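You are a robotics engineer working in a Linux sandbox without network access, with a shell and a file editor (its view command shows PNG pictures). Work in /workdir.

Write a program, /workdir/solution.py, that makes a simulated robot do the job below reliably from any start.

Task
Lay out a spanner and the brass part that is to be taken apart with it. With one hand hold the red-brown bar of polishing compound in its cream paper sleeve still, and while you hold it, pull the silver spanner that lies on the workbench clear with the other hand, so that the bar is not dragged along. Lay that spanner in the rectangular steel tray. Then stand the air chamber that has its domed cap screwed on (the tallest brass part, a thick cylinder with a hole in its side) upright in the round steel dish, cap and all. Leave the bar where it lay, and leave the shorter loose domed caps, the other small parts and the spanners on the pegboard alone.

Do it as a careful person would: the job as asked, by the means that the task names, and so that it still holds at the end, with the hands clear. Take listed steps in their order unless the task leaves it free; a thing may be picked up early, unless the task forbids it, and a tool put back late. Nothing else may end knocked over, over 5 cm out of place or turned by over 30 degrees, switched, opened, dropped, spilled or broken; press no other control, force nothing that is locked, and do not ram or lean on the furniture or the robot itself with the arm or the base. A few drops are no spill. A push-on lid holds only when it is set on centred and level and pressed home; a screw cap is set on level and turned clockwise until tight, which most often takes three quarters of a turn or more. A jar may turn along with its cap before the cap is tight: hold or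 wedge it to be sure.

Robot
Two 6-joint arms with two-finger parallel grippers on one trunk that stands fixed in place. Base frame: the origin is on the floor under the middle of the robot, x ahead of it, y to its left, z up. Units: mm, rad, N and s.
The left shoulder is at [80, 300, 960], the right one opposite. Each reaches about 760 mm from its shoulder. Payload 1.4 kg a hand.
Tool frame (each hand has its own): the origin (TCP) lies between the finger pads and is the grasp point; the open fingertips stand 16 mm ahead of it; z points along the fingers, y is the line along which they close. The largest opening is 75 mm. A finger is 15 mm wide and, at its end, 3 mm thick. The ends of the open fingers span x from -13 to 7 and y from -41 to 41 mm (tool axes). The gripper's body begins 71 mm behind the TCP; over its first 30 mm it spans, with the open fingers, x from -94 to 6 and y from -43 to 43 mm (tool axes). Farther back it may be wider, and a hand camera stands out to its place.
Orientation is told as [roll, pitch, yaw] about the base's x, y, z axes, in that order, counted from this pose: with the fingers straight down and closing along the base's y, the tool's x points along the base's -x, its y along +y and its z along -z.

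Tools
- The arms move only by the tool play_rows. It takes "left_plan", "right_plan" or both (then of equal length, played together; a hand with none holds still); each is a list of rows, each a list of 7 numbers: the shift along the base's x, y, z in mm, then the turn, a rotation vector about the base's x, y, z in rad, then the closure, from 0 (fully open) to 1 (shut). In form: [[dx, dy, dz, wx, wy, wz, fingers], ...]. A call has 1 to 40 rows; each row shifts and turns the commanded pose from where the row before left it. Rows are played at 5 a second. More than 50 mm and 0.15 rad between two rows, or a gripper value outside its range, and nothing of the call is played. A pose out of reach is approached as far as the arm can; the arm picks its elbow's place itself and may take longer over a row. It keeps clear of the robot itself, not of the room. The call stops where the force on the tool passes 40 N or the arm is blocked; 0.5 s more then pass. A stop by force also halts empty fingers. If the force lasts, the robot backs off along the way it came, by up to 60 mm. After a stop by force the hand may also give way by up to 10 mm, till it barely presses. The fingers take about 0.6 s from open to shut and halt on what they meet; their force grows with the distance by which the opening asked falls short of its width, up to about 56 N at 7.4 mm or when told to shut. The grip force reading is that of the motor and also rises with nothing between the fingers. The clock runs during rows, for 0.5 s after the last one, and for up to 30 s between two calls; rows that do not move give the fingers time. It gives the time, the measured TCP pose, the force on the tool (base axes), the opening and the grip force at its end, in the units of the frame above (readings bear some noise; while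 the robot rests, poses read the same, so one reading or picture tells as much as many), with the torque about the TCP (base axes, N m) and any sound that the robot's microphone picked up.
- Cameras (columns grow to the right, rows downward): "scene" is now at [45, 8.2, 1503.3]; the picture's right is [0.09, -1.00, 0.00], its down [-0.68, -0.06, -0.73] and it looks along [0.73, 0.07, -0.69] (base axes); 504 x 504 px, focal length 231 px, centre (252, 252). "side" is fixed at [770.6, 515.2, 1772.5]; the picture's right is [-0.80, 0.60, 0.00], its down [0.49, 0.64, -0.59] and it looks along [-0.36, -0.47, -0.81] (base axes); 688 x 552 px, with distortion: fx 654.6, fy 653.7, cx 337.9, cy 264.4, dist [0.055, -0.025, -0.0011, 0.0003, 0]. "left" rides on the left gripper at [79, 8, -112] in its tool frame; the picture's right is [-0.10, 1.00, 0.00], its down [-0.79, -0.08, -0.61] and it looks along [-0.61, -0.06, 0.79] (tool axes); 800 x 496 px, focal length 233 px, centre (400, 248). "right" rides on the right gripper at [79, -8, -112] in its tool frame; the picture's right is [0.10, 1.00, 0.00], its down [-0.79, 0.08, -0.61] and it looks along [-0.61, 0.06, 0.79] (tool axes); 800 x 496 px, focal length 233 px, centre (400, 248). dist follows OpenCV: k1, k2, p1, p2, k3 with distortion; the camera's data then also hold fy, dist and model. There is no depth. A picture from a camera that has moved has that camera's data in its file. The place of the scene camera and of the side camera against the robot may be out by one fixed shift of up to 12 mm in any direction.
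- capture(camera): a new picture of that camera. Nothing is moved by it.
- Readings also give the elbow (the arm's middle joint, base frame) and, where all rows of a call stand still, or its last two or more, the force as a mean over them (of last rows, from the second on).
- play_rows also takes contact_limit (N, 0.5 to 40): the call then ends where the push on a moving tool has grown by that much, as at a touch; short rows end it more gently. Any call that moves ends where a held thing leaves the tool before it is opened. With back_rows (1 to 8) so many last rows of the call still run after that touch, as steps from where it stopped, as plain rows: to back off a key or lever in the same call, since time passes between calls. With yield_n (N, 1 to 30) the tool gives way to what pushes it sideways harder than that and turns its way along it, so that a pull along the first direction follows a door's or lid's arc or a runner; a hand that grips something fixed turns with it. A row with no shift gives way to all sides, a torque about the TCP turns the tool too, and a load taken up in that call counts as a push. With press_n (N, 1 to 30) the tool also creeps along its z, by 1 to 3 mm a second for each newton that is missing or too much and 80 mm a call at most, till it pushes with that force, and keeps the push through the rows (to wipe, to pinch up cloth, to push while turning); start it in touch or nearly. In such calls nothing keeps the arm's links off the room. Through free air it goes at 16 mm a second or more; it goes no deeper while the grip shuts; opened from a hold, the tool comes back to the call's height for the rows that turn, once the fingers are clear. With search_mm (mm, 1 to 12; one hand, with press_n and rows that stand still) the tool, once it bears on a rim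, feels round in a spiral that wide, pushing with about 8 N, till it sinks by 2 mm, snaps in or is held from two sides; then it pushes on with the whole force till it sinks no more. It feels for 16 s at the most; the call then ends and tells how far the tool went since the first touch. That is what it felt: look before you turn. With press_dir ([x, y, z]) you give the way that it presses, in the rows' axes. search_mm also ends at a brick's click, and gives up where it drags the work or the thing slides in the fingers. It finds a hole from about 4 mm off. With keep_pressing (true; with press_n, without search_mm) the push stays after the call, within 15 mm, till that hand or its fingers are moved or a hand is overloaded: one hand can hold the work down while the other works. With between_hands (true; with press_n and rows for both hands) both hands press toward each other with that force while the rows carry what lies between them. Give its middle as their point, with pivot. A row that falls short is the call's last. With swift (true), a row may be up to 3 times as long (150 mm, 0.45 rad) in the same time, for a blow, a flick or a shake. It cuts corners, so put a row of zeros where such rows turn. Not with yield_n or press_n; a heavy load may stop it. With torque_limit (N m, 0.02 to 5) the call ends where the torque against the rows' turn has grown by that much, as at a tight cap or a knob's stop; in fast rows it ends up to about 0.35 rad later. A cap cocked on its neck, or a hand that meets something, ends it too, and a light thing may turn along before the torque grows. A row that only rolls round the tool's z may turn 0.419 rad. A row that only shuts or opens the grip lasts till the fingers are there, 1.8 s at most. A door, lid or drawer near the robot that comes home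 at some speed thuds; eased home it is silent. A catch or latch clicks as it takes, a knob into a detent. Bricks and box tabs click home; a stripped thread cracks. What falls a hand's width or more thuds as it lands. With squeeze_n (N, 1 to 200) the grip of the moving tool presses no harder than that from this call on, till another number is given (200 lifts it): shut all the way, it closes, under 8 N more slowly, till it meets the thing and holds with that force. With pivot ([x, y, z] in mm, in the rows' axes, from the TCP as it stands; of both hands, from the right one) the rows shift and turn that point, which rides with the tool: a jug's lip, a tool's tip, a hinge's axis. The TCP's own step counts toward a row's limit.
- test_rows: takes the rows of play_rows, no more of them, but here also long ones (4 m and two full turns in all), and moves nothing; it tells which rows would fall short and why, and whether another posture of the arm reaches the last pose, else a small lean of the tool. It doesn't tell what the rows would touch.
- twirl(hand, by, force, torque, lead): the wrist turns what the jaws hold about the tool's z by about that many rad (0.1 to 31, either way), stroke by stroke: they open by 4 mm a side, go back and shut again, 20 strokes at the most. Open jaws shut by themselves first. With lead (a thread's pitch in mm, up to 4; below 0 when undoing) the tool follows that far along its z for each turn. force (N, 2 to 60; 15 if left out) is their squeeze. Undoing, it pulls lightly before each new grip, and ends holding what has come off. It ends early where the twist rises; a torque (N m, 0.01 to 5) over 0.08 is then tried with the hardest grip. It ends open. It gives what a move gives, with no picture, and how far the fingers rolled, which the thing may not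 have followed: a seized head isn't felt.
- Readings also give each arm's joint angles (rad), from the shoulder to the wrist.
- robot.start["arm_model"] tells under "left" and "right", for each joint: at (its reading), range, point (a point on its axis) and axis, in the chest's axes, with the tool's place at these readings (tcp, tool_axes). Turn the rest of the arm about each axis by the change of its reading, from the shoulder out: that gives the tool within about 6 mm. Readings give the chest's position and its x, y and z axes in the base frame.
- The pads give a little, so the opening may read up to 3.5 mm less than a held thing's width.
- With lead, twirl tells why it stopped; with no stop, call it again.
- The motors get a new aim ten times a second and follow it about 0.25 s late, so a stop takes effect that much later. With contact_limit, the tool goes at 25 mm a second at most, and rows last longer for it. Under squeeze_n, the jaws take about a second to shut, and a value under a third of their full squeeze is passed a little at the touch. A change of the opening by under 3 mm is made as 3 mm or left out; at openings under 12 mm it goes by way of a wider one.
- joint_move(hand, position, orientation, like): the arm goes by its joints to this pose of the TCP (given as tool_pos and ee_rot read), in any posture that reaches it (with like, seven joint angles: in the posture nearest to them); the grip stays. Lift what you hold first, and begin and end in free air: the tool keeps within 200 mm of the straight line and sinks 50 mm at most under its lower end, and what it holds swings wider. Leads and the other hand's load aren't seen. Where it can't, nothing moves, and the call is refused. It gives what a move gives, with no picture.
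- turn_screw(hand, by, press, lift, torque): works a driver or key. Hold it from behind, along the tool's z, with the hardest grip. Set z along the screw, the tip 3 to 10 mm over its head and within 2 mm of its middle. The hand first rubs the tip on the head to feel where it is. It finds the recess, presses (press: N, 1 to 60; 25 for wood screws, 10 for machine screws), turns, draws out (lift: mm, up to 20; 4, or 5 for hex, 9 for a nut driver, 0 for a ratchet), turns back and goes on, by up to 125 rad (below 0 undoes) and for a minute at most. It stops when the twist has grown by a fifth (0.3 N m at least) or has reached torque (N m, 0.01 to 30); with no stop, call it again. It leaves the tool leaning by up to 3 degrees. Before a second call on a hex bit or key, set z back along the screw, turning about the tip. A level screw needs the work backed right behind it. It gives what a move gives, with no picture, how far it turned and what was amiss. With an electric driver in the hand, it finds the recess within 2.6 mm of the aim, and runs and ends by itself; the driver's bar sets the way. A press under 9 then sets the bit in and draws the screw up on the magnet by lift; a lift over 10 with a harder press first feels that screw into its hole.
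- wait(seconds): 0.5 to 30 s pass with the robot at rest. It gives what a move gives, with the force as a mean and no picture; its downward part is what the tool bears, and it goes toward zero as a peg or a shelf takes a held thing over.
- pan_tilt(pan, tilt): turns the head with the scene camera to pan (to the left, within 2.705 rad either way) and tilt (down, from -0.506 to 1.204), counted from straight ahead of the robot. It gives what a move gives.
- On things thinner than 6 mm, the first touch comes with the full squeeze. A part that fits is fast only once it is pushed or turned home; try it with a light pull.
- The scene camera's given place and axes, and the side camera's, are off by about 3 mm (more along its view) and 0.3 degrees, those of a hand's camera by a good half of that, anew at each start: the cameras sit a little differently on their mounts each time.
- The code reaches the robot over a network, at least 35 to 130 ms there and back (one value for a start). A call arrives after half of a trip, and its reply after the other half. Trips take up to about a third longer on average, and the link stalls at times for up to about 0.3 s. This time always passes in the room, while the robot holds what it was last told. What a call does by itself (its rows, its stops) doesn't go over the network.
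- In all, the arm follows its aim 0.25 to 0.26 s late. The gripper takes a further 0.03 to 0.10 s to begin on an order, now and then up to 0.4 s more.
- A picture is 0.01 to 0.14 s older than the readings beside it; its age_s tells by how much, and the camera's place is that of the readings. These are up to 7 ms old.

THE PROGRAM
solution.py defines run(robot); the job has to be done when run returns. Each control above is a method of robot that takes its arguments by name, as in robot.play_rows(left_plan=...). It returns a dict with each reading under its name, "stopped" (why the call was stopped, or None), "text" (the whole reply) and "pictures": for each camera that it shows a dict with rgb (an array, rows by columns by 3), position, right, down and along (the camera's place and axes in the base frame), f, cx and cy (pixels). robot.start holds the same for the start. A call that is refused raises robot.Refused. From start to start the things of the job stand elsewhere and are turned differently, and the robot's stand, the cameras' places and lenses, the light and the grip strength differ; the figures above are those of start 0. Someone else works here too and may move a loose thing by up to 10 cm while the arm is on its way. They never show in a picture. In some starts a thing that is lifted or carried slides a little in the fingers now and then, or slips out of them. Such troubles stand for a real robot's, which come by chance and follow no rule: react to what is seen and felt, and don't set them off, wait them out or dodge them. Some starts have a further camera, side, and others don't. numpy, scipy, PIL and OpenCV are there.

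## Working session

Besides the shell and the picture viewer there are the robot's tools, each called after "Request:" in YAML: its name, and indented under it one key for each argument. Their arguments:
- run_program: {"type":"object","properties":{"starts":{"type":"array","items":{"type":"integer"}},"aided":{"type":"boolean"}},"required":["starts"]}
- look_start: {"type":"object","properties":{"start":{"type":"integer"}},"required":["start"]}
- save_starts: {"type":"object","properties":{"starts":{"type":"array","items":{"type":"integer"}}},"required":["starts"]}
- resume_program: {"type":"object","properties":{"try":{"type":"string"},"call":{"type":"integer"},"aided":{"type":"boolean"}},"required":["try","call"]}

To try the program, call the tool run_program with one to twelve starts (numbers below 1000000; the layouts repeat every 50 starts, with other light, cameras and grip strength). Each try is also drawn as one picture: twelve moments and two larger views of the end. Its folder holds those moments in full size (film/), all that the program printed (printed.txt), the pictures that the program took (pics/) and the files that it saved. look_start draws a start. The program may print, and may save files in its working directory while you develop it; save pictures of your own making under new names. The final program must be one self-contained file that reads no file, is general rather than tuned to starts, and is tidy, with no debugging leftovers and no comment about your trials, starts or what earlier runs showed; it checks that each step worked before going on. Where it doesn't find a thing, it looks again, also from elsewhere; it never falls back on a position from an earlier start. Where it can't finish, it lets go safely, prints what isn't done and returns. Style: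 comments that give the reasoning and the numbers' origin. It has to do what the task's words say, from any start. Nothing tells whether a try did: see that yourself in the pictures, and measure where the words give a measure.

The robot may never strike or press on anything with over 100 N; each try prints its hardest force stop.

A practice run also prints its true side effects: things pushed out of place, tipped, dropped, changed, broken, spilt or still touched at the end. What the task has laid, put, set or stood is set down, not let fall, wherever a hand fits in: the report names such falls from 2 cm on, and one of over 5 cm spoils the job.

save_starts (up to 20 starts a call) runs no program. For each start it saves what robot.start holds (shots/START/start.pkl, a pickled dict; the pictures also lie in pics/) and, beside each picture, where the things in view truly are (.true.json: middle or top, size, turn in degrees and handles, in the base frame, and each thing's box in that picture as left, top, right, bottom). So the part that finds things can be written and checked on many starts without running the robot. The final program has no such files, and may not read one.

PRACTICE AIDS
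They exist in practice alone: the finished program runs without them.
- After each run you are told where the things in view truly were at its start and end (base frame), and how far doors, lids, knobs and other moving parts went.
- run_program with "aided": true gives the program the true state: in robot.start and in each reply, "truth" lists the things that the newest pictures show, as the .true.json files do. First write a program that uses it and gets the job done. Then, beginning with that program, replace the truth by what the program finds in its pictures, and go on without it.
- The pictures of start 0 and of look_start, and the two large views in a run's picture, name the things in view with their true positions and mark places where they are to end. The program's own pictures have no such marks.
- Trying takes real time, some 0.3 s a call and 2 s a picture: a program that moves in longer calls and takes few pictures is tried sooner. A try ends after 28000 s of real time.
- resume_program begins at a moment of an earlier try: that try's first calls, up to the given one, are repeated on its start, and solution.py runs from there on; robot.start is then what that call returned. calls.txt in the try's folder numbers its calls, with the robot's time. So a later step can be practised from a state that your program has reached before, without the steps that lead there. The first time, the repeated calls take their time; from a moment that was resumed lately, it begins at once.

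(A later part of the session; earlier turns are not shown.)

```bash
cd /workdir && cat src/c_shapes.py
```

```text
# ---------------------------------------------------------------- the things' shapes
# Sizes were measured in close-up pictures. Each thing's frame has its origin under its middle,
# on the surface that it rests on, and x along its length.

def line(start, end, spacing):
    count = max(2, int(np.linalg.norm(np.subtract(end, start)) / spacing) + 1)
    return np.linspace(start, end, count)


def arc(x, y, radius, start, end, z, spacing):
    count = max(3, int(np.radians(abs(end - start)) * radius / spacing) + 1)
    angle = np.radians(np.linspace(start, end, count))
    return np.column_stack([x + radius * np.cos(angle), y + radius * np.sin(angle), 0 * angle + z])


def rectangle(half_x, half_y, corner, z, spacing):
    """A rectangle with round corners, counter-clockwise."""
    bends = [arc(sx * (half_x - corner), sy * (half_y - corner), corner, a, a + 90, z, spacing)
             for sx, sy, a in ((1, 1, 0), (-1, 1, 90), (-1, -1, 180), (1, -1, 270))]
    sides = [line(bends[i - 1][-1], bends[i][0], spacing)[:-1] for i in range(4)]
    return np.concatenate([part for pair in zip(sides, bends) for part in pair])


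def lattice(xs, ys, zs):
    return np.column_stack(combinations(xs, ys, zs)).astype(float)


# Colours as ranges of (brightness, red over green, green over blue), in natural logs, less
# those of the bare bench nearby. They span what the head and hand cameras show of each.
GROUND = ((-0.6, -0.05, -0.2), (0.15, 0.05, 0.1))
CREAM = ((0.35, -0.08, -0.15), (1.4, 0.1, 0.15))
RED_BROWN = ((-0.6, 0.15, -0.1), (0.5, 0.8, 0.25))
STEEL = ((0.25, -0.15, -0.3), (1.6, 0.1, 0.03))
DULL_STEEL = ((-0.2, -0.15, -0.45), (1.4, 0.1, -0.03))
BRASS = ((-1.1, 0.08, 0.1), (0.0, 0.4, 0.55))
COLOUR_SLACK = np.array([0.15, 0.05, 0.08])


class Shape:
    """What a thing looks like, and the room that it takes.

    edges    polylines that show in a picture
    feet     polylines at the foot of a wall, which show only to an eye on their right
    patches  pairs of points and the colour to be seen there
    solid    points that fill the thing, for keeping clear of it
    period   the turn about z after which it looks the same; 0 for a round thing
    """

    def __init__(self, edges, patches, solid, period, feet=()):
        lines = list(edges) + list(feet)
        self.points = np.concatenate([(c[1:] + c[:-1]) / 2 for c in lines])
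        self.tangents = unit(np.concatenate([np.diff(c, axis=0) for c in lines]))
        self.is_foot = np.arange(len(self.points)) >= sum(len(c) - 1 for c in edges)
        self.patches, self.solid, self.period = patches, solid, period
        self.middle = (solid.min(0) + solid.max(0)) / 2
        self.lengthwise = EX if period else UP
        self.relief = None

    def underside(self, T):
        """How high the thing's lowest point is above the bench."""
        return (T[..., 2, :3] @ self.solid.T).min(-1) + T[..., 2, 3] - BENCH

    def yaw_range(self, T):
        """A round thing that has fallen over is no longer the same all round."""
        return self.period or 2 * np.pi * (T[2, 2] < 0.9)

    def varied(self, T, steps):
        """Poses from rows of a shift in x and y and a turn about the thing's middle."""
        middles = moved(T @ pose(self.middle), steps * (1, 1, 0), steps * UP)
        if self.relief is not None:
            middles = self.settled(middles)
        return middles @ pose(-self.middle)

    def lying_on(self, relief):
        """The same shape, whose varied poses come to rest on a bench map of heights."""
        shape = copy(self)
        shape.relief = relief
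        return shape

    def settled(self, middles):
        """One picture barely tells height from distance, so the height is reckoned instead: the
        thing sinks and tips lengthwise until its middle is as low as the relief allows. Only what
        is under its centre line and short of its very ends can bear it; it would slide off else."""
        axis = axes(middles) @ self.lengthwise
        heading = unit(axis * (1, 1, 0)) * (axis[:, 2:] < 0.99)
        hinge = np.cross(heading, UP)
        level = moved(middles, 0, -hinge * np.arcsin(np.clip(axis[:, 2:], -1, 1)))
        body = (self.solid - self.middle) @ axes(level[0]).T
        length, depth = 0.9 * (body @ heading[0]).max(), -body[:, 2].min()
        along = np.arange(-length, length + 1, 3)
        keel = place(middles)[:, None] + along[:, None] * heading[:, None]
        profile = BENCH + sample(self.relief, BenchMap.cell_of(keel))
        leans = np.arange(-40, 41) * 0.02
        heights = np.array([(profile - along * np.tan(lean) + depth / np.cos(lean))[
            :, abs(along - depth * np.sin(lean)) <= max(length * np.cos(lean), depth)].max(1)
            for lean in leans])
        return moved(level, np.outer(heights.min(0) - place(level)[:, 2], UP),
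                     hinge * leans[heights.argmin(0), None])

    def facing(self, poses, eye):
        """The poses in which the edges and patches are drawn for this eye."""
        return poses

    def contour(self, poses, eye, every):
        """Points on the edges at these poses, their directions, and which of them show."""
        turned = np.swapaxes(axes(poses), -1, -2)
        points, tangents = apply(poses, self.points[::every]), self.tangents[::every] @ turned
        outward = np.cross(self.tangents[::every], UP) @ turned
        return points, tangents, ~self.is_foot[::every] | (dot(outward, eye - points) > 0)


class TurnedShape(Shape):
    """A domed part turned about its z. It is drawn for an eye on its -x side and follows the
    eye round; the dome's outline also tips to stay square to the line of sight."""

    def __init__(self, edges, patches, solid, dome_height, dome_radius):
        self.dome_centre = dome_height * UP
        dome = arc(0, 0, dome_radius, -90, 90, 0, 3)[:, ::-1] + self.dome_centre
        super().__init__(edges + [dome], patches, solid, 0)
        self.on_dome = np.arange(len(self.points)) > len(self.points) - len(dome)

    def facing(self, poses, eye):
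        axis = poses[:, :3, 2]
        side = unit(np.cross(axis, place(poses) - eye))
        return pose(place(poses), np.stack([np.cross(side, axis), side, axis], 2))

    def contour(self, poses, eye, every):
        poses = self.facing(poses, eye)
        points, tangents, shown = super().contour(poses, eye, every)
        centre = apply(poses, self.dome_centre[None])
        sight, side = unit(centre[:, 0] - eye), poses[:, :3, 1]
        tipped = np.stack([sight, side, np.cross(sight, side)], 1)
        dome = self.on_dome[::every]
        points[:, dome] = centre + (self.points[::every][dome] - self.dome_centre) @ tipped
        tangents[:, dome] = self.tangents[::every][dome] @ tipped
        return points, tangents, shown


def spanner_shape():
    # 174 long: a ring of 21 x 9 at -x, a shaft 12.5 wide whose middle is 3.8 above the bench,
    # and a head of 30 x 6.5 whose 13 jaw is set at 15 degrees.
    x = np.arange(-66, 62, 2.5)
    half_width = np.interp(x, (-66, -45, 25, 48, 61), (6.4, 5.9, 6.4, 7.1, 9))
    shaft = [np.column_stack([x, s * half_width, 0 * x + 3.8]) for s in (1, -1)]
    ring = [arc(-76.5, 0, 10.5, 0, 360, 8, 2), arc(-76.5, 0, 7.2, 0, 360, 9, 2)]
    ring_feet = [arc(-76.5, 0, 10.5, 45, 315, 0.3, 2), arc(-76.5, 0, 7.2, 360, 0, 0.3, 2)]
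    head = pose((74.5, 0, 0), about(UP, np.radians(15)))
    jaws = [apply(head, line(start, (-1.9, s * 6.6, 6.5), 2))
            for s in (1, -1) for start in ((-5.3, 0, 6.5), (12, s * 6.6, 6.5))]
    cheeks, cheek_feet = [[apply(head, arc(0, 0, 15, *span, z, 2))
                           for span in ((33, 135), (-135, -33))] for z in (5.5, 0.3)]
    edges = shaft + ring + jaws + cheeks
    along = np.linspace(-55, 55, 8)
    patches = [(lattice(along, [0], [5]), STEEL), (lattice(along, [-19, 19], [2]), GROUND)]
    feet = ring_feet + cheek_feet
    return Shape(edges, patches, np.concatenate(edges + feet)[::2], 2 * np.pi, feet)


def bar_shape():
    # 120 x 36 x 26; the sleeve ends 36 short of the +x end.
    return Shape([rectangle(60, 18, 1.5, 25.5, 3), line((24, -18, 26), (24, 18, 26), 3)],
                 [(lattice([-52, -30, -8, 15], [-11, 0, 11], [26]), CREAM),
                  (lattice([33, 50], [-9, 0, 9], [26]), RED_BROWN)],
                 lattice(np.linspace(-60, 60, 21), np.linspace(-18, 18, 7), [2, 10, 18, 26]),
                 2 * np.pi, feet=[rectangle(60, 18, 1.5, 0.5, 6)])


def tray_shape():
    # 170 x 115 x 22 over the rim, with a floor of 156 x 101.
    return Shape([rectangle(84.5, 57, 13, 21.5, 4)],
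                 [(lattice([-50, -17, 17, 50], [-25, 0, 25], [12]), STEEL)],
                 np.concatenate([rectangle(84, 56.5, 13, z, 4) for z in (2, 12, 22)]), np.pi,
                 feet=[rectangle(78, 50.5, 6, 4.5, 4)[::-1]])


def dish_shape():
    # 150 across and 42 high, with a floor 125 across.
    return Shape([arc(0, 0, 74.5, 0, 360, 41.5, 4)],
                 [(lattice([-35, 0, 35], [-35, 0, 35], [42]), DULL_STEEL),
                  (arc(0, 0, 95, 0, 360, 30, 40), GROUND)],
                 np.concatenate([arc(0, 0, 74, 0, 360, z, 4) for z in (2, 16, 29, 42)]), 0,
                 feet=[arc(0, 0, 62.5, 360, 0, 14, 4)])


def chamber_shape():
    # A body of 30 x 42 with a flange at its foot, and on it a cap 25 across with a knurled band;
    # 87 high in all.
    flanks = [line((0, s * r, z0), (0, s * r, z1), 2.5) for s in (1, -1)
              for r, z0, z1 in ((14.6, 2, 42), (12.5, 42, 74))]
    bands = [arc(0, 0, r, 100, 260, z, 3)
             for r, z in ((15, 0.5), (15, 3.5), (14.2, 42), (13.8, 49.5), (13.8, 52.5))]
    solid = np.concatenate([arc(0, 0, 15 if z < 80 else 7, 0, 360, z, 6)
                            for z in np.linspace(0, 87, 12)])
    patches = [(lattice([0], [-6, 6], [0, 12, 24, 36]), BRASS),
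               (lattice([0], [-5, 5], [48, 58, 68]), BRASS),
               (lattice([0], [-26, 26], [0, 15, 30, 45]), GROUND)]
    return TurnedShape(flanks + bands, patches, solid, 74.5, 13)


SHAPES = {"bar": bar_shape(), "spanner": spanner_shape(), "tray": tray_shape(),
          "dish": dish_shape(), "chamber": chamber_shape()}


# ---------------------------------------------------------------- finding things

# edges   how well the picture's edges fit the pose       score   the same times the colours' fit
Sighting = namedtuple("Sighting", "pose edges score")


def likeness(shape, views, poses, slack):
    """How well the views' edges follow the shape's at each pose: 0 by chance, near 1 at best.

    Edges count up to about slack mm away. What no view shows counts as chance.
    """
    every = max(1, int(slack))
    total, shown, full = np.zeros(len(poses)), np.zeros(len(poses)), np.ones(len(poses))
    for view in views:
        eye = place(view.camera)
        distance = np.linalg.norm(place(poses).mean(0) - eye)
        field = view.edges(0.4 * slack * view.focal / distance)
        for first in range(0, len(poses), 4000):
            part = slice(first, first + 4000)
            points, tangents, facing = shape.contour(poses[part], eye, every)
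            uv = view.project(points)
            du, dv = np.moveaxis(view.project(points + tangents) - uv, -1, 0)
            found = sample(field, uv)
            agree = (found[..., 0] * (dv * dv - du * du) - found[..., 1] * 2 * du * dv)
            total[part] += dot(agree / (du * du + dv * dv + 1e-9), facing)
            shown[part] += dot(found[..., 2], facing)
            full[part] = facing.sum(1)
    return total / np.maximum(shown, 0.6 * full * len(views))


def patch_fit(view, poses, points, colours):
    """How many of the points show a colour in the given range, and how many are in view."""
    uv = view.project(apply(poses, points))
    ground = sample(view.ground, BenchMap.cell_of(place(poses)))
    colour = sample(view.colour, uv) - ground[:, None]
    excess = (colour - np.clip(colour, *colours)) / COLOUR_SLACK
    free = sample(view.free, uv)
    return dot(np.exp(-np.minimum(dot(excess, excess), 20)), free), free.sum(1)


def colour_fit(shape, views, poses):
    """From 0 to 1: how well the shape's patches have their colours at each pose."""
    # A thing that is off the bench is in the tray or the dish, and has no bare bench beside it.
    on_bench = shape.underside(poses) < 2
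    fit, count = 1.0, 0
    for patch in shape.patches:
        right, shown = np.sum([patch_fit(view, shape.facing(poses, place(view.camera)), *patch)
                               for view in views], 0)
        counts = on_bench | (patch[1] is not GROUND)
        fit, count = fit * (right / (shown + 1e-3)) ** counts, count + counts
    return fit ** (1 / count)


def climb(merit, best, moves, slacks):
    """Pattern search for the row of numbers with the highest merit(rows, slack)."""
    pattern = np.transpose(combinations(*[(0, -1, 1)] * len(moves))) @ moves
    for slack in slacks:
        for _ in range(8):
            tries = best + pattern * slack * 0.7
            choice = merit(tries, slack).argmax()
            best = tries[choice]
            if choice == 0:
                break
    return best


def polish(shape, views, start, doubt=0.0):
    """The pose near start at which the edges fit best, less that doubt for each mm away."""
    def merit(steps, slack):
        return (likeness(shape, views, shape.varied(start, steps), slack)
                - doubt * np.linalg.norm(steps[:, :2], axis=1))

    # A turn of 1/60 rad moves a thing's outline by about 1 mm.
    moves = [EX, EY, UP / 60] if shape.yaw_range(start) else [EX, EY]
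    best = shape.varied(start, climb(merit, np.zeros(3), moves, (4, 2, 1, 0.5, 0.25))[None])
    edges = likeness(shape, views, best, 0.25)[0]
    return Sighting(best[0], edges, edges * colour_fit(shape, views, best)[0])


def search(shape, views, about_there, reach, vacant):
    """Sightings of a thing that rests as in about_there, within reach of that in x and y, and
    with its middle on vacant cells of the bench map.

    The first view proposes poses, by colours and then by edges; all views together judge them.
    """
    step, view = 5.0, views[0]
    x, y = combinations(*[np.arange(-r, r + 1, step) for r in reach])
    shifts = np.column_stack([x, y, 0 * x])
    # Where bare bench shows at the thing's middle, no turn of it needs trying.
    core = shape.middle + lattice([-3, 3], [-3, 3], [0])
    poses = shape.varied(about_there, shifts)
    bare, shown = patch_fit(view, poses, core, GROUND)
    allowed = sample(vacant, BenchMap.cell_of(place(poses @ pose(shape.middle)))) > 0
    shifts = shifts[(bare < 0.9 * shown) & allowed | (np.hypot(x, y) < 2 * step)]
    # Turns of 0.13 rad move the ends of the longest things by no more than a step.
    yaws = np.arange(0, max(shape.yaw_range(about_there), 0.1), 0.13)
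    poses = np.concatenate([shape.varied(about_there, shifts + yaw * UP) for yaw in yaws])
    tint = np.concatenate([colour_fit(shape, [view], part) for part in in_parts(poses, 5000)])
    shortlist = np.argsort(-tint)[:max(10000, np.sum(tint > 0.6))]
    poses = poses[shortlist]
    scores = likeness(shape, [view], poses, step) * tint[shortlist]
    middles = place(poses @ pose(shape.middle))
    # Either end may be the one in front: the ends differ only in small details.
    ends = np.outer([0, np.pi] if yaws[-1] > np.pi else [0], UP)
    found = []
    for _ in range(5):
        best = scores.argmax()
        scores[np.linalg.norm(middles - middles[best], axis=1) < 15] = -1
        found += [polish(shape, views, start) for start in shape.varied(poses[best], ends)]
    return found
```

```bash
cd /workdir && cat src/d_arm.py
```

```text
# ---------------------------------------------------------------- the arms

DOWN = np.diag([-1.0, 1.0, -1.0])   # the tool's axes with the fingers straight down
WIDEST, EMPTY = 75.0, 7.0           # the fingers' opening at most, and with nothing between them


def leaning(yaw, pitch, tilt=0):
    """Tool axes, from degrees: the fingers point down, are pitched toward the heading yaw, and
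    the line along which they close is tilted out of level."""
    angles = np.stack(np.broadcast_arrays(yaw, tilt, -np.asarray(pitch)), -1)
    return Rotation.from_euler("ZXY", angles, degrees=True).as_matrix() @ DOWN


def beads(start, end, count, radius):
    """A row of spheres as (x, y, z, radius)."""
    centres = np.moveaxis(np.linspace(start, end, count), 0, -2)
    return np.concatenate([centres, np.full(centres.shape[:-1] + (1,), radius)], -1)


def swollen(points, radius):
    return np.column_stack([points, np.full(len(points), radius)])


def carried(T, spheres):
    centres = apply(T, spheres[:, :3])
    return np.concatenate([centres, np.broadcast_to(spheres[:, 3:], centres.shape[:-1] + (1,))], -1)


def hand_parts(opening):
    """The two fingers, the gripper's body and the camera as spheres in the tool frame.

    A finger is a triangular plate that widens from x = -13..7 at its tip to -94..7 at its root.
    """
    rows = ((13, -10, 2, 3), (3, -19, 3, 4), (-8, -28, 3, 5), (-20, -39, 3, 6),
            (-33, -62, 4, 9), (-48, -81, 4, 13))
    fingers = [np.concatenate([beads((back, s * (opening / 2 + r), z),
                                     (7 - r, s * (opening / 2 + r), z), count, r)
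                               for z, back, count, r in rows]) for s in (1, -1)]
    body = [beads((-76, y, -78), (-12, y, -78), 3, 21) for y in (-28, 0, 28)]
    motor = beads((-44, 0, -105), (-44, 0, -170), 3, 34)
    camera = [beads((5, 0, -113), (60, 0, -113), 4, 11), beads((88, -7, -113), (88, 7, -113), 2, 19)]
    return fingers + [np.concatenate(body + [motor]), np.concatenate(camera)]


class Arm:
    """One arm: its geometry, how far its readings are off, and its plain moves."""

    # Lengths and joint ranges as in robot.start["arm_model"]. The angles are counted as turn of
    # the shoulder, lean of the upper arm, elbow, and the wrist's pitch, swing and roll.
    UPPER, FORE, CRANK, WRIST = 264.0, np.hypot(245, 60), np.arctan2(60, 245), 74.0
    WRIST_TO_TCP = np.array([44.0, 0, 166.2])
    # The elbow keeps a bend of 0.25 rad, which leaves 4 mm of reach to make up for its sag.
    LOWEST = np.array([-2.5, -1.536, CRANK + 0.25, -1.536, -1.536, -2.059])
    HIGHEST = np.array([2.5, 2.059, 3.054, 1.536, 1.536, 2.059])

    def __init__(self, robot, hand):
        self.robot, self.hand, self.side = robot, hand, HANDS[hand]
        self.base = np.array([60, 300 * self.side, 960.0])
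        self.shift, self.spin = np.zeros((2, 3))    # from the pose as read to the true one
        self.closure = 0.0
        self.load = None        # the name of what is carried
        self.first_seat = None  # its pose in the tool frame when it was gripped
        self.seat = None        # the same as last seen
        self.note(robot.start)

    def note(self, reply):
        lean = Rotation.from_euler("xyz", reply[self.hand + "_ee_rot"]).as_matrix()
        self.read = pose(reply[self.hand + "_tool_pos"], lean @ DOWN)
        self.opening = reply[self.hand + "_opening"]

    def heading(self, tcp):
        offset = place(tcp) - self.base
        return about(UP, np.arctan2(offset[..., 1], offset[..., 0]))

    def corrected(self, tcp, sign=1):
        """The true pose for one as read, or with sign -1 the other way round. The error in
        angle stays much the same when it is turned along with the shoulder."""
        return moved(tcp, sign * self.shift, self.heading(tcp) @ (sign * self.spin))

    @property
    def tcp(self):
        return self.corrected(self.read)

    def is_truly_at(self, tcp):
        self.shift, spin = np.split(step_to(self.read, tcp), 2)
        self.spin = spin @ self.heading(self.read)

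    def joints(self, tcp):
        """The joint angles for true poses. Out of reach, the elbow comes out straight."""
        read = self.corrected(tcp, -1)
        x, z = read[..., :3, 0], read[..., :3, 2]
        wrist = place(read) - axes(read) @ self.WRIST_TO_TCP - self.base
        yaw = np.arctan2(wrist[..., 1], wrist[..., 0])
        ahead = about(UP, yaw)[..., 0]
        swing = np.arcsin(np.clip(dot(z, np.cross(UP, ahead)), -1, 1))
        pitch = np.arctan2(dot(z, ahead), z[..., 2]) % (2 * np.pi)
        out = dot(wrist, ahead) - 20 - self.WRIST * np.sin(pitch)
        high = wrist[..., 2] - self.WRIST * np.cos(pitch)
        bend = np.arccos(np.clip((out ** 2 + high ** 2 - self.UPPER ** 2 - self.FORE ** 2)
                                 / (2 * self.UPPER * self.FORE), -1, 1))
        lean = np.arctan2(out, high) - np.arctan2(self.FORE * np.sin(bend),
                                                  self.UPPER + self.FORE * np.cos(bend))
        unrolled = np.cos(pitch)[..., None] * ahead - np.sin(pitch)[..., None] * UP
        roll = np.arctan2(dot(np.cross(unrolled, x), z), dot(unrolled, x))
        elbow = bend + self.CRANK
        return np.stack([yaw, lean, elbow, pitch - lean - elbow, swing, roll], -1)

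    def leeway(self, joints):
        """How far the nearest joint is from its limit."""
        return np.minimum(joints - self.LOWEST, self.HIGHEST - joints).min(-1)

    def posture(self, joints):
        """The true tool poses at these joint angles, and the links as rows of spheres."""
        yaw, lean, elbow, bow, swing, roll = np.moveaxis(joints, -1, 0)
        ahead, pitch = about(UP, yaw)[..., 0], lean + elbow + bow

        def ray(angle):
            return np.sin(angle)[..., None] * ahead + np.cos(angle)[..., None] * UP

        at_shoulder = self.base + 20 * ahead
        at_elbow = at_shoulder + self.UPPER * ray(lean)
        at_bow = at_elbow + self.FORE * ray(lean + elbow - self.CRANK)
        at_wrist = at_bow + self.WRIST * ray(pitch)
        z = np.cos(swing)[..., None] * ray(pitch) + np.sin(swing)[..., None] * np.cross(UP, ahead)
        unrolled = ray(pitch + np.pi / 2)
        x = np.cos(roll)[..., None] * unrolled + np.sin(roll)[..., None] * np.cross(z, unrolled)
        tool = np.stack([x, np.cross(z, x), z], -1)
        # The links' radii include 8 mm for their places being known less well than the hand's.
        links = [beads(at_shoulder, at_elbow, 5, 48), beads(at_elbow, at_bow, 6, 45),
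                 beads(at_wrist, at_wrist - 45 * unrolled, 2, 40)]
        return self.corrected(pose(at_wrist + tool @ self.WRIST_TO_TCP, tool)), links

    def spheres(self, joints, opening):
        tcp, links = self.posture(joints)
        return np.concatenate([carried(tcp, np.concatenate(hand_parts(opening)))] + links, -2)

    def play(self, steps, closures=None, **options):
        """Play rows of six numbers, with the present closure unless others are given."""
        closures = [self.closure] * len(steps) if closures is None else closures
        rows = np.column_stack([steps, closures]).tolist()
        for first in range(0, len(rows), 40):
            reply = self.robot.play_rows(**{self.hand + "_plan": rows[first:first + 40]}, **options)
            self.note(reply)
            if self.load and self.opening < EMPTY:
                raise Setback(f"the {self.load} has slipped out")
            if reply["stopped"]:
                raise Setback(reply["stopped"])
            if "would meet the other arm" in reply["text"]:
                raise Crowded("the arms are in each other's way")

    def follow(self, path, pace, pause=0):
        """Follow true poses at up to pace mm a row. The rows start from the pose as read, so the
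        lead that the command has over the soft joints is kept."""
        path = np.concatenate([self.read[None], self.corrected(path, -1)])
        shift, spin = apart(path[:-1], path[1:])
        progress = np.r_[0, np.cumsum(np.maximum(shift / pace, spin / min(0.13, pace / 200)))]
        path = path[np.searchsorted(progress, np.linspace(0, progress[-1], int(progress[-1]) + 2))]
        self.play(np.pad(step_to(path[:-1], path[1:]), ((0, pause), (0, 0))))

    def line_to(self, goal, pace=15):
        """A straight move, and a row's rest in which the joints creep to their place."""
        self.follow(between(self.tcp, goal, np.linspace(0, 1, 200)), pace, pause=1)

    def distance(self, goal, way):
        return dot(place(self.tcp) - place(goal), way)

    def withdraw(self, way, distance):
        """Move that far, or as far as the other arm allows. Friction swallows up to 30 mm when
        the arm turns back, so the rest is asked for again."""
        start = self.tcp
        with suppress(Crowded):
            for _ in range(5):
                if self.distance(start, way) < distance - 6:
                    self.line_to(moved(start, distance * way), 12)

    def align(self, goal, way, tolerance):
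        """Bring the hand onto the line that leads from the goal along way."""
        for _ in range(6):
            aim = moved(goal, self.distance(goal, way) * way)
            shift, spin = apart(self.tcp, aim)
            if shift < tolerance and spin < tolerance / 80:
                break
            self.line_to(between(self.tcp, aim, 0.8))

    def descend(self, goal, way, until):
        """Come down the line that leads from the goal along way, until that far before the goal
        or until something bears the hand. Returns the distance left.

        The force reading jumps with the joints' friction, so a touch is told by the hand falling
        behind its command instead; the arm gives by about 1 mm for 0.4 N. Friction swallows up
        to 30 mm at the outset, and after that up to half of a step.
        """
        left, behind, under_way = self.distance(goal, way), 0, False
        while left > until + 1.5 and behind < (30 if not under_way else 7 if left < 6 else 13):
            step, before = min(np.clip(left / 2, 5, 20), left - until), self.tcp
            # Steering a hand that is held up would only wind up its joints.
            start = before if under_way and behind > 3 else moved(goal, left * way)
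            self.line_to(moved(start, -step * way), 10)
            lag = step + 2 * self.distance(before, UP) / way[2]
            left, behind = self.distance(goal, way), max(behind + lag, 0) * (under_way or lag > 0)
            under_way |= lag <= 0
        return left

    def set_fingers(self, opening, squeeze=200):
        """The fingers go by 6 mm a row, so that they nudge a thing into line and don't knock it."""
        count = int(abs(opening - self.opening) / 6) + 1
        openings = np.r_[np.linspace(self.opening, opening, count + 1)[1:], [opening] * 3]
        closures = np.clip(1 - openings / WIDEST, 0, 1)
        self.closure = closures[-1]
        self.play(np.zeros((len(closures), 6)), closures, squeeze_n=squeeze)
```

```bash
cd /workdir && cat src/e_plan.py
```

```text
# ---------------------------------------------------------------- choosing grips and paths

# poses    tool poses in the thing's frame        held     the same once the fingers have shut
# costs    how awkward each of them is            pinch    where the pads bear, in the tool frame
# widths   that the opening may read on it        opening  of the fingers on their way in
# squeeze  in N                                   stand_off, lift   the free way before and after
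Grips = namedtuple("Grips", "poses held costs pinch widths opening squeeze stand_off lift")
TIPS, PADS = np.array([-3, 0, 12.0]), np.array([-4, 0, 0.0])


def across(offset, yaw, pitch, tilt, middle, opening):
    """Grips on a long thing whose middle is at that height, at offsets along it."""
    tool = leaning(yaw, pitch, tilt)
    poses = pose(np.outer(offset, EX) + middle * UP - tool @ TIPS, tool)
    # Each is slid in the fingers' plane until the lowest corner of a fingertip is on the bench.
    lowest = apply(poses, lattice((-13, 7), (-opening / 2, opening / 2), [16]))[..., 2].min(1)
    rise = UP - tool[:, 2:, 1] * tool[:, :, 1]
    return moved(poses, -rise * (lowest / rise[:, 2])[:, None])


def bar_grips():
    # At a tilt of 24 degrees the upper fingertip still reaches 8 mm down the bar's side, and the
    # opening spans 43 instead of 36.
    offset, yaw, pitch, tilt = combinations(np.linspace(-48, 48, 5), (0, 180),
                                            np.arange(-30, 51, 10), np.linspace(-24, 24, 9))
    poses = across(offset, yaw, pitch, tilt, 13, 62)
    costs = (offset / 70) ** 2 + (tilt / 12) ** 2 + ((pitch - 15) / 50) ** 2
    return Grips(poses, poses, costs, TIPS, (31, 47), 62, 14, 65, 0)


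def spanner_grips():
    # The fingertips go down to the bench, as the shaft is only 5 thick. Far out, the wrist can't
    # stand square to a spanner that lies crosswise; the shutting fingers then swivel it into line.
    # They ride up on it ever more easily as that angle grows, hence its steep cost.
    offset, yaw, pitch, tilt, swivel = combinations(
        np.linspace(-56, 49, 8), (0, 180), np.arange(-24, 49, 8), (-6, 0, 6), np.arange(-32, 33, 8))
    costs = (offset / 30) ** 2 + (tilt / 4) ** 2 + ((pitch - 10) / 40) ** 2 + (swivel / 10) ** 2
    return Grips(across(offset, yaw + swivel, pitch, tilt, 4, 20),
                 across(offset, yaw, pitch, tilt, 4, 20), costs, TIPS, (8, 18), 48, 40, 55, 45)


def chamber_grips():
    # The body is taken rather than the cap, and deep rather than with the fingertips; shallow
    # grips and steep pitches are there for a chamber that has fallen over.
    height, depth, yaw, pitch = combinations((30, 64), (0, 8), np.arange(0, 360, 15),
                                             np.arange(-90, 101, 10))
    tool = leaning(yaw, pitch)
    poses = pose(np.outer(height, UP) - tool @ PADS - tool[:, :, 2] * depth[:, None], tool)
    costs = 2 * (height > 42) + depth / 8 + ((pitch - 35) / 30) ** 2
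    return Grips(poses, poses, costs, PADS, (22, 34), 60, 25, 90, 55)


GRIPS = {"bar": bar_grips(), "spanner": spanner_grips(), "chamber": chamber_grips()}
HOMES = {"spanner": "tray", "chamber": "dish"}
FLOORS = {"tray": 4.0, "dish": 14.0}    # above the bench
# Where they come to rest, in the frame of their home. The spanner is longer than the tray and
# fits only along a diagonal.
RESTS = {"spanner": pose(FLOORS["tray"] * UP, about(UP, np.radians([30, -30, 150, -150]))),
         "chamber": pose(FLOORS["dish"] * UP, about(UP, np.radians(np.arange(0, 360, 15))))}
TOPPLED = pose((-43, 0, 14.5), about(EY, np.pi / 2))   # the chamber on its side
RELAY = 6.0     # the cost of setting a thing down on the way to take it anew
NOTHING = np.zeros((0, 3))


def way_out(tcp):
    """The direction in the fingers' plane that is midway between upward and back along them."""
    y, z = tcp[..., :3, 1], tcp[..., :3, 2]
    return unit(UP - y[..., 2:] * y - z)


def backed_off(tcp, distance):
    return moved(tcp, distance * way_out(tcp))


def specks(name, poses):
    """The named thing at these poses, as spheres of no size."""
    return carried(poses, swollen(SHAPES[name].solid[::4], 0))


def gap_to_points(spheres, tree, horizon=90):
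    return (tree.query(spheres[..., :3], distance_upper_bound=horizon)[0] - spheres[..., 3]).min(-1)


def gap_to_spheres(spheres, others):
    flat = spheres.reshape(-1, 4)
    gaps = [(cdist(part[:, :3], others[:, :3]) - others[:, 3]).min(1) - part[:, 3]
            for part in in_parts(flat, 10000)]
    return np.concatenate(gaps).reshape(spheres.shape[:-1]).min(-1)


def tightness(gap):
    """The cost of passing something by that many mm."""
    return np.where(gap > 2, 4 * np.maximum(1 - gap / 20, 0) ** 2, np.inf)


class Room:
    """Where everything is, and what the arms can do there."""

    def __init__(self, arms):
        self.arms = arms
        self.things = {}
        self.clutter = cKDTree(NOTHING)
        self.front_edge = None  # the x at which the bench begins
        self.berth = 25         # the robot stops its arms when they are up to this far apart
        self.narrowing = 0      # taken off the fingers' openings where there is no room for them
        self.tried = []         # tool poses that have been gone for; a second try takes another

    def other(self, arm):
        return next(a for a in self.arms if a is not arm)

    def opening(self, name):
        return max(GRIPS[name].opening - self.narrowing, GRIPS[name].widths[1] + 4)

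    def solid(self, name):
        in_hand = [arm.tcp @ arm.seat for arm in self.arms if arm.load == name]
        return apply(in_hand[0] if in_hand else self.things[name], SHAPES[name].solid)

    def relief(self, without):
        """A bench map of the heights on which a thing could lie."""
        heights = np.zeros((BenchMap.ROWS, BenchMap.COLUMNS), np.float32)
        for name in set(self.things) - {without}:
            top = self.solid(name)[:, 2].max() - BENCH
            BenchMap.paint(heights, self.solid(name), FLOORS.get(name, top), 2, border=top)
        return heights

    def gaps(self, spheres, without=None):
        """How far sets of spheres stay from the known things and from the clutter, whose
        outline is drawn some 8 mm too wide."""
        points = [self.solid(name) for name in self.things if name != without]
        return (gap_to_points(spheres, cKDTree(np.concatenate(points + [NOTHING]))),
                gap_to_points(spheres, self.clutter) + 8)

    def gap_to_arm(self, spheres, arm):
        return gap_to_spheres(spheres, arm.spheres(arm.joints(arm.tcp), arm.opening)) - self.berth

    def strain(self, arm, name, tcps, alone=False, roughly=False):
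        """The cost of having the open hand at each pose round the named thing, of coming there
        and of lifting from there; infinite where that can't be done.

        Alone, the other arm is left out; roughly, only the joints' ranges are minded.
        """
        grips = GRIPS[name]
        joints = arm.joints(np.stack([tcps, backed_off(tcps, grips.stand_off),
                                      moved(tcps, grips.lift * UP)]))
        leeway = arm.leeway(joints).min(0)
        able = leeway > 0.02
        costs = np.where(able, 3 * np.maximum(1 - leeway / 0.3, 0) ** 2, np.inf)
        if roughly or not able.any():
            return costs
        for tried in self.tried:
            # 40 mm or 0.3 rad away, most of this cost is gone.
            costs += 1.5 * np.exp(-(((tcps - tried) / (0.4, 0.4, 0.4, 40)) ** 2).sum((-1, -2)))
        opening = self.opening(name)
        spheres = arm.spheres(joints[:, able], opening)
        gap, to_clutter = self.gaps(spheres, name)
        # Nothing else, such as a rim, may come between the fingertips.
        between_tips = beads(TIPS - opening / 2 * EY, TIPS + opening / 2 * EY, 9, 4)
        gap = np.minimum(gap, self.gaps(carried(tcps[able], between_tips), name)[0])
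        if not alone:
            gap = np.minimum(gap, self.gap_to_arm(spheres, self.other(arm)))
        # The fingertips may touch the bench; the rest must keep off it.
        height = spheres[..., 2] - spheres[..., 3] - BENCH
        gap = np.minimum(gap, np.where((spheres[..., 3] < 5) & (height > -8), 20, height).min(-1))
        # Clutter may be lower than it seems, so it makes a pose dear but doesn't rule it out.
        costs[able] += tightness(gap.min(0)) + 2 * np.maximum(1 - to_clutter.min(0) / 15, 0) ** 2
        return costs

    def taking(self, arm, name, alone=False):
        """The cost of each grip on the thing as it lies now."""
        grips = GRIPS[name]
        tcps = self.things[name] @ grips.poses
        costs = grips.costs + self.strain(arm, name, tcps, alone)
        swivelled = np.isfinite(costs) & (grips.poses != grips.held).any((1, 2))
        if swivelled.any():
            after = tcps[swivelled] @ np.linalg.inv(grips.held[swivelled])
            costs[swivelled] += tightness(np.minimum(*self.gaps(specks(name, after), name)) - 5)
        return costs

    def rests(self, name):
        return self.things[HOMES[name]] @ RESTS[name]

    def homing(self, arm, name, held):
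        """The cost of putting the thing home with each of these grips."""
        kinds, kind = np.unique(held, axis=0, return_inverse=True)
        return self.strain(arm, name, self.rests(name)[:, None] @ kinds, alone=True).min(0)[kind]

    def waysides(self, name):
        """Free spots on the bench where the thing may be set down to be taken anew, and the cost
        of bringing it home from each."""
        grips = GRIPS[name]
        x, y, yaw = combinations(self.front_edge + np.arange(50, 251, 40), np.arange(-360, 361, 45),
                                 np.arange(12))
        spots = pose(np.column_stack([x, y, 0 * x + BENCH]), about(UP, yaw * np.pi / 6))
        points = specks(name, spots)
        gap = np.minimum(*self.gaps(points, name))
        spots = spots[(gap > 25) & (np.percentile(points[..., 0], 15, axis=1) > self.front_edge)]
        onward = np.full(len(spots), np.inf)
        for arm in self.arms:
            homing = grips.costs + self.homing(arm, name, grips.held)
            best = np.argsort(homing)[:12]
            again = self.strain(arm, name, spots[:, None] @ grips.poses[best], alone=True)
            onward = np.minimum(onward, RELAY + (again + homing[best]).min(1))
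        return spots[np.isfinite(onward)], onward[np.isfinite(onward)]

    def bringing(self, arm, name, alone=False):
        """The cost of each grip for taking the thing home, if need be by way of a wayside."""
        held = GRIPS[name].held
        taking = self.taking(arm, name, alone)
        able = np.flatnonzero(np.isfinite(taking))
        costs = np.full(len(held), np.inf)
        if len(able):
            costs[able] = taking[able] + self.homing(arm, name, held[able])
        if costs.min() > taking.min() + RELAY:
            spots, onward = self.waysides(name)
            for grip in able[np.argsort(taking[able])[:200]]:
                aside = self.strain(arm, name, spots @ held[grip], roughly=True) + onward
                costs[grip] = min(costs[grip], taking[grip] + aside.min(initial=np.inf))
        return costs

    def share_out(self):
        """Which arm is to hold the bar, and how, so that the other can get at the spanner."""
        def room_taken(arm, name, chosen):
            tcps = self.things[name] @ GRIPS[name].poses[chosen]
            if name == "spanner":
                tcps = np.stack([tcps, backed_off(tcps, GRIPS[name].stand_off)])
            return arm.spheres(arm.joints(tcps), self.opening(name))

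        least, best = np.inf, None
        for holder in self.arms:
            puller = self.other(holder)
            holds = self.taking(holder, "bar", alone=True)
            pulls = self.bringing(puller, "spanner", alone=True)
            able = np.flatnonzero(np.isfinite(pulls))
            pulling = room_taken(puller, "spanner", able)
            for hold in np.argsort(holds):
                hopeful = holds[hold] + pulls[able] < least
                if not hopeful.any():
                    break
                gap = gap_to_spheres(pulling[:, hopeful], room_taken(holder, "bar", hold)).min(0)
                costs = holds[hold] + pulls[able][hopeful] + tightness(gap - self.berth - 4)
                if costs.min() < least:
                    least, best = costs.min(), (holder, hold)
        if best is None:
            raise NoRoom("the bar and the spanner can't be reached together")
        return best

    def pull_goal(self, arm):
        """Where to draw the held spanner to, level over the bench: away from the bar, rather
        toward the tray, and as far as there is room for, 120 mm at most."""
        heading, length = combinations(np.arange(16) * np.pi / 8, (0, 30, 60, 90, 120))
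        pulls = about(UP, heading)[..., 0] * length[:, None]
        paths = moved(arm.tcp, np.linspace(0, 1, 13)[:, None, None] * pulls)
        joints = arm.joints(np.concatenate([paths, moved(paths[-1:], GRIPS["spanner"].lift * UP)]))
        # At the outset things or a joint's limit may be close; they only must not get closer.
        gaps, leeway = self.clearance(arm, joints), arm.leeway(joints)
        free = ((gaps >= np.minimum(gaps[0] - 1, 20)).all((0, 2))
                & (leeway >= np.minimum(leeway[0], 0.1)).all(0))
        ends = specks("spanner", paths[-1] @ arm.seat)
        from_bar = gap_to_points(ends, cKDTree(self.solid("bar")), np.inf)
        from_tray = np.linalg.norm(place(paths[-1]) - place(self.things["tray"]), axis=1)
        return paths[-1, np.argmax(np.where(free, from_bar + length / 2 - from_tray / 2, -np.inf))]

    def clearance(self, arm, joints):
        """How far the arm and its load stay from each kind of hindrance, along the last axis."""
        spheres, gaps = arm.spheres(joints, arm.opening), []
        if arm.load:
            load = specks(arm.load, arm.posture(joints)[0] @ arm.seat)
            spheres = np.concatenate([spheres, load], -2)
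            # A load that slips out must land on the bench, with 30 mm to bounce in.
            gaps.append(load[..., 0].mean(-1) - self.front_edge - 30)
        gaps += [*self.gaps(spheres, arm.load), self.gap_to_arm(spheres, self.other(arm))]
        return np.stack(gaps + [(spheres[..., 2] - spheres[..., 3]).min(-1) - BENCH], -1)

    def path(self, arm, goal):
        """True poses from the hand to the goal: straight lines in joint space, by way of two
        postures that are drawn at random, mostly higher and nearer than the ends."""
        ends = arm.joints(np.array([arm.tcp, goal]))
        at_ends = np.minimum(self.clearance(arm, ends), 30) - 2
        random = np.random.default_rng(0)
        best, least = None, np.inf
        for spread in (0, 0.05, 0.1, 0.2, 0.3, 0.45, 0.6):
            swerve = random.normal((0, -1, 0.3, 0.5, 0, 0), 0.7, (40 if spread else 1, 2, 6))
            shares = random.uniform(0, 0.3, swerve.shape[:2] + (1,))
            ways = np.clip(ends + shares * (ends[::-1] - ends) + spread * swerve,
                           np.minimum(arm.LOWEST + 0.03, ends.min(0)),
                           np.maximum(arm.HIGHEST - 0.03, ends.max(0)))
            for first, second in ways:
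                corners = np.array([ends[0], first, second, ends[1]])
                # 0.03 rad at a joint moves the hand by 20 mm at most.
                progress = np.r_[0, np.cumsum(abs(np.diff(corners, axis=0)).max(1) + 1e-6)]
                if 100 * progress[-1] > least:
                    continue
                along = interp1d(progress, corners, axis=0)
                joints = along(np.linspace(0, progress[-1], int(progress[-1] / 0.03) + 2))
                # The hand trails its command by up to 20 mm, so 30 are asked for on the way.
                way = np.linalg.norm(place(arm.posture(joints)[0])[:, None]
                                     - place(np.array([arm.tcp, goal])), axis=2)
                gaps = self.clearance(arm, joints)
                lack = (np.minimum((at_ends + 0.15 * way[..., None]).min(1), 30) - gaps).max()
                cost = 100 * progress[-1] + 8 * max(lack, 0)
                if cost < least and (gaps > np.minimum(at_ends.min(0) - 2, 6)).all():
                    best, least, least_lack = along(np.linspace(0, progress[-1], 600)), cost, lack
            if best is not None and least_lack < 2:
                break
        if best is None:
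            raise NoRoom(f"no way is free for the {arm.hand} hand")
        return arm.posture(best)[0]
```

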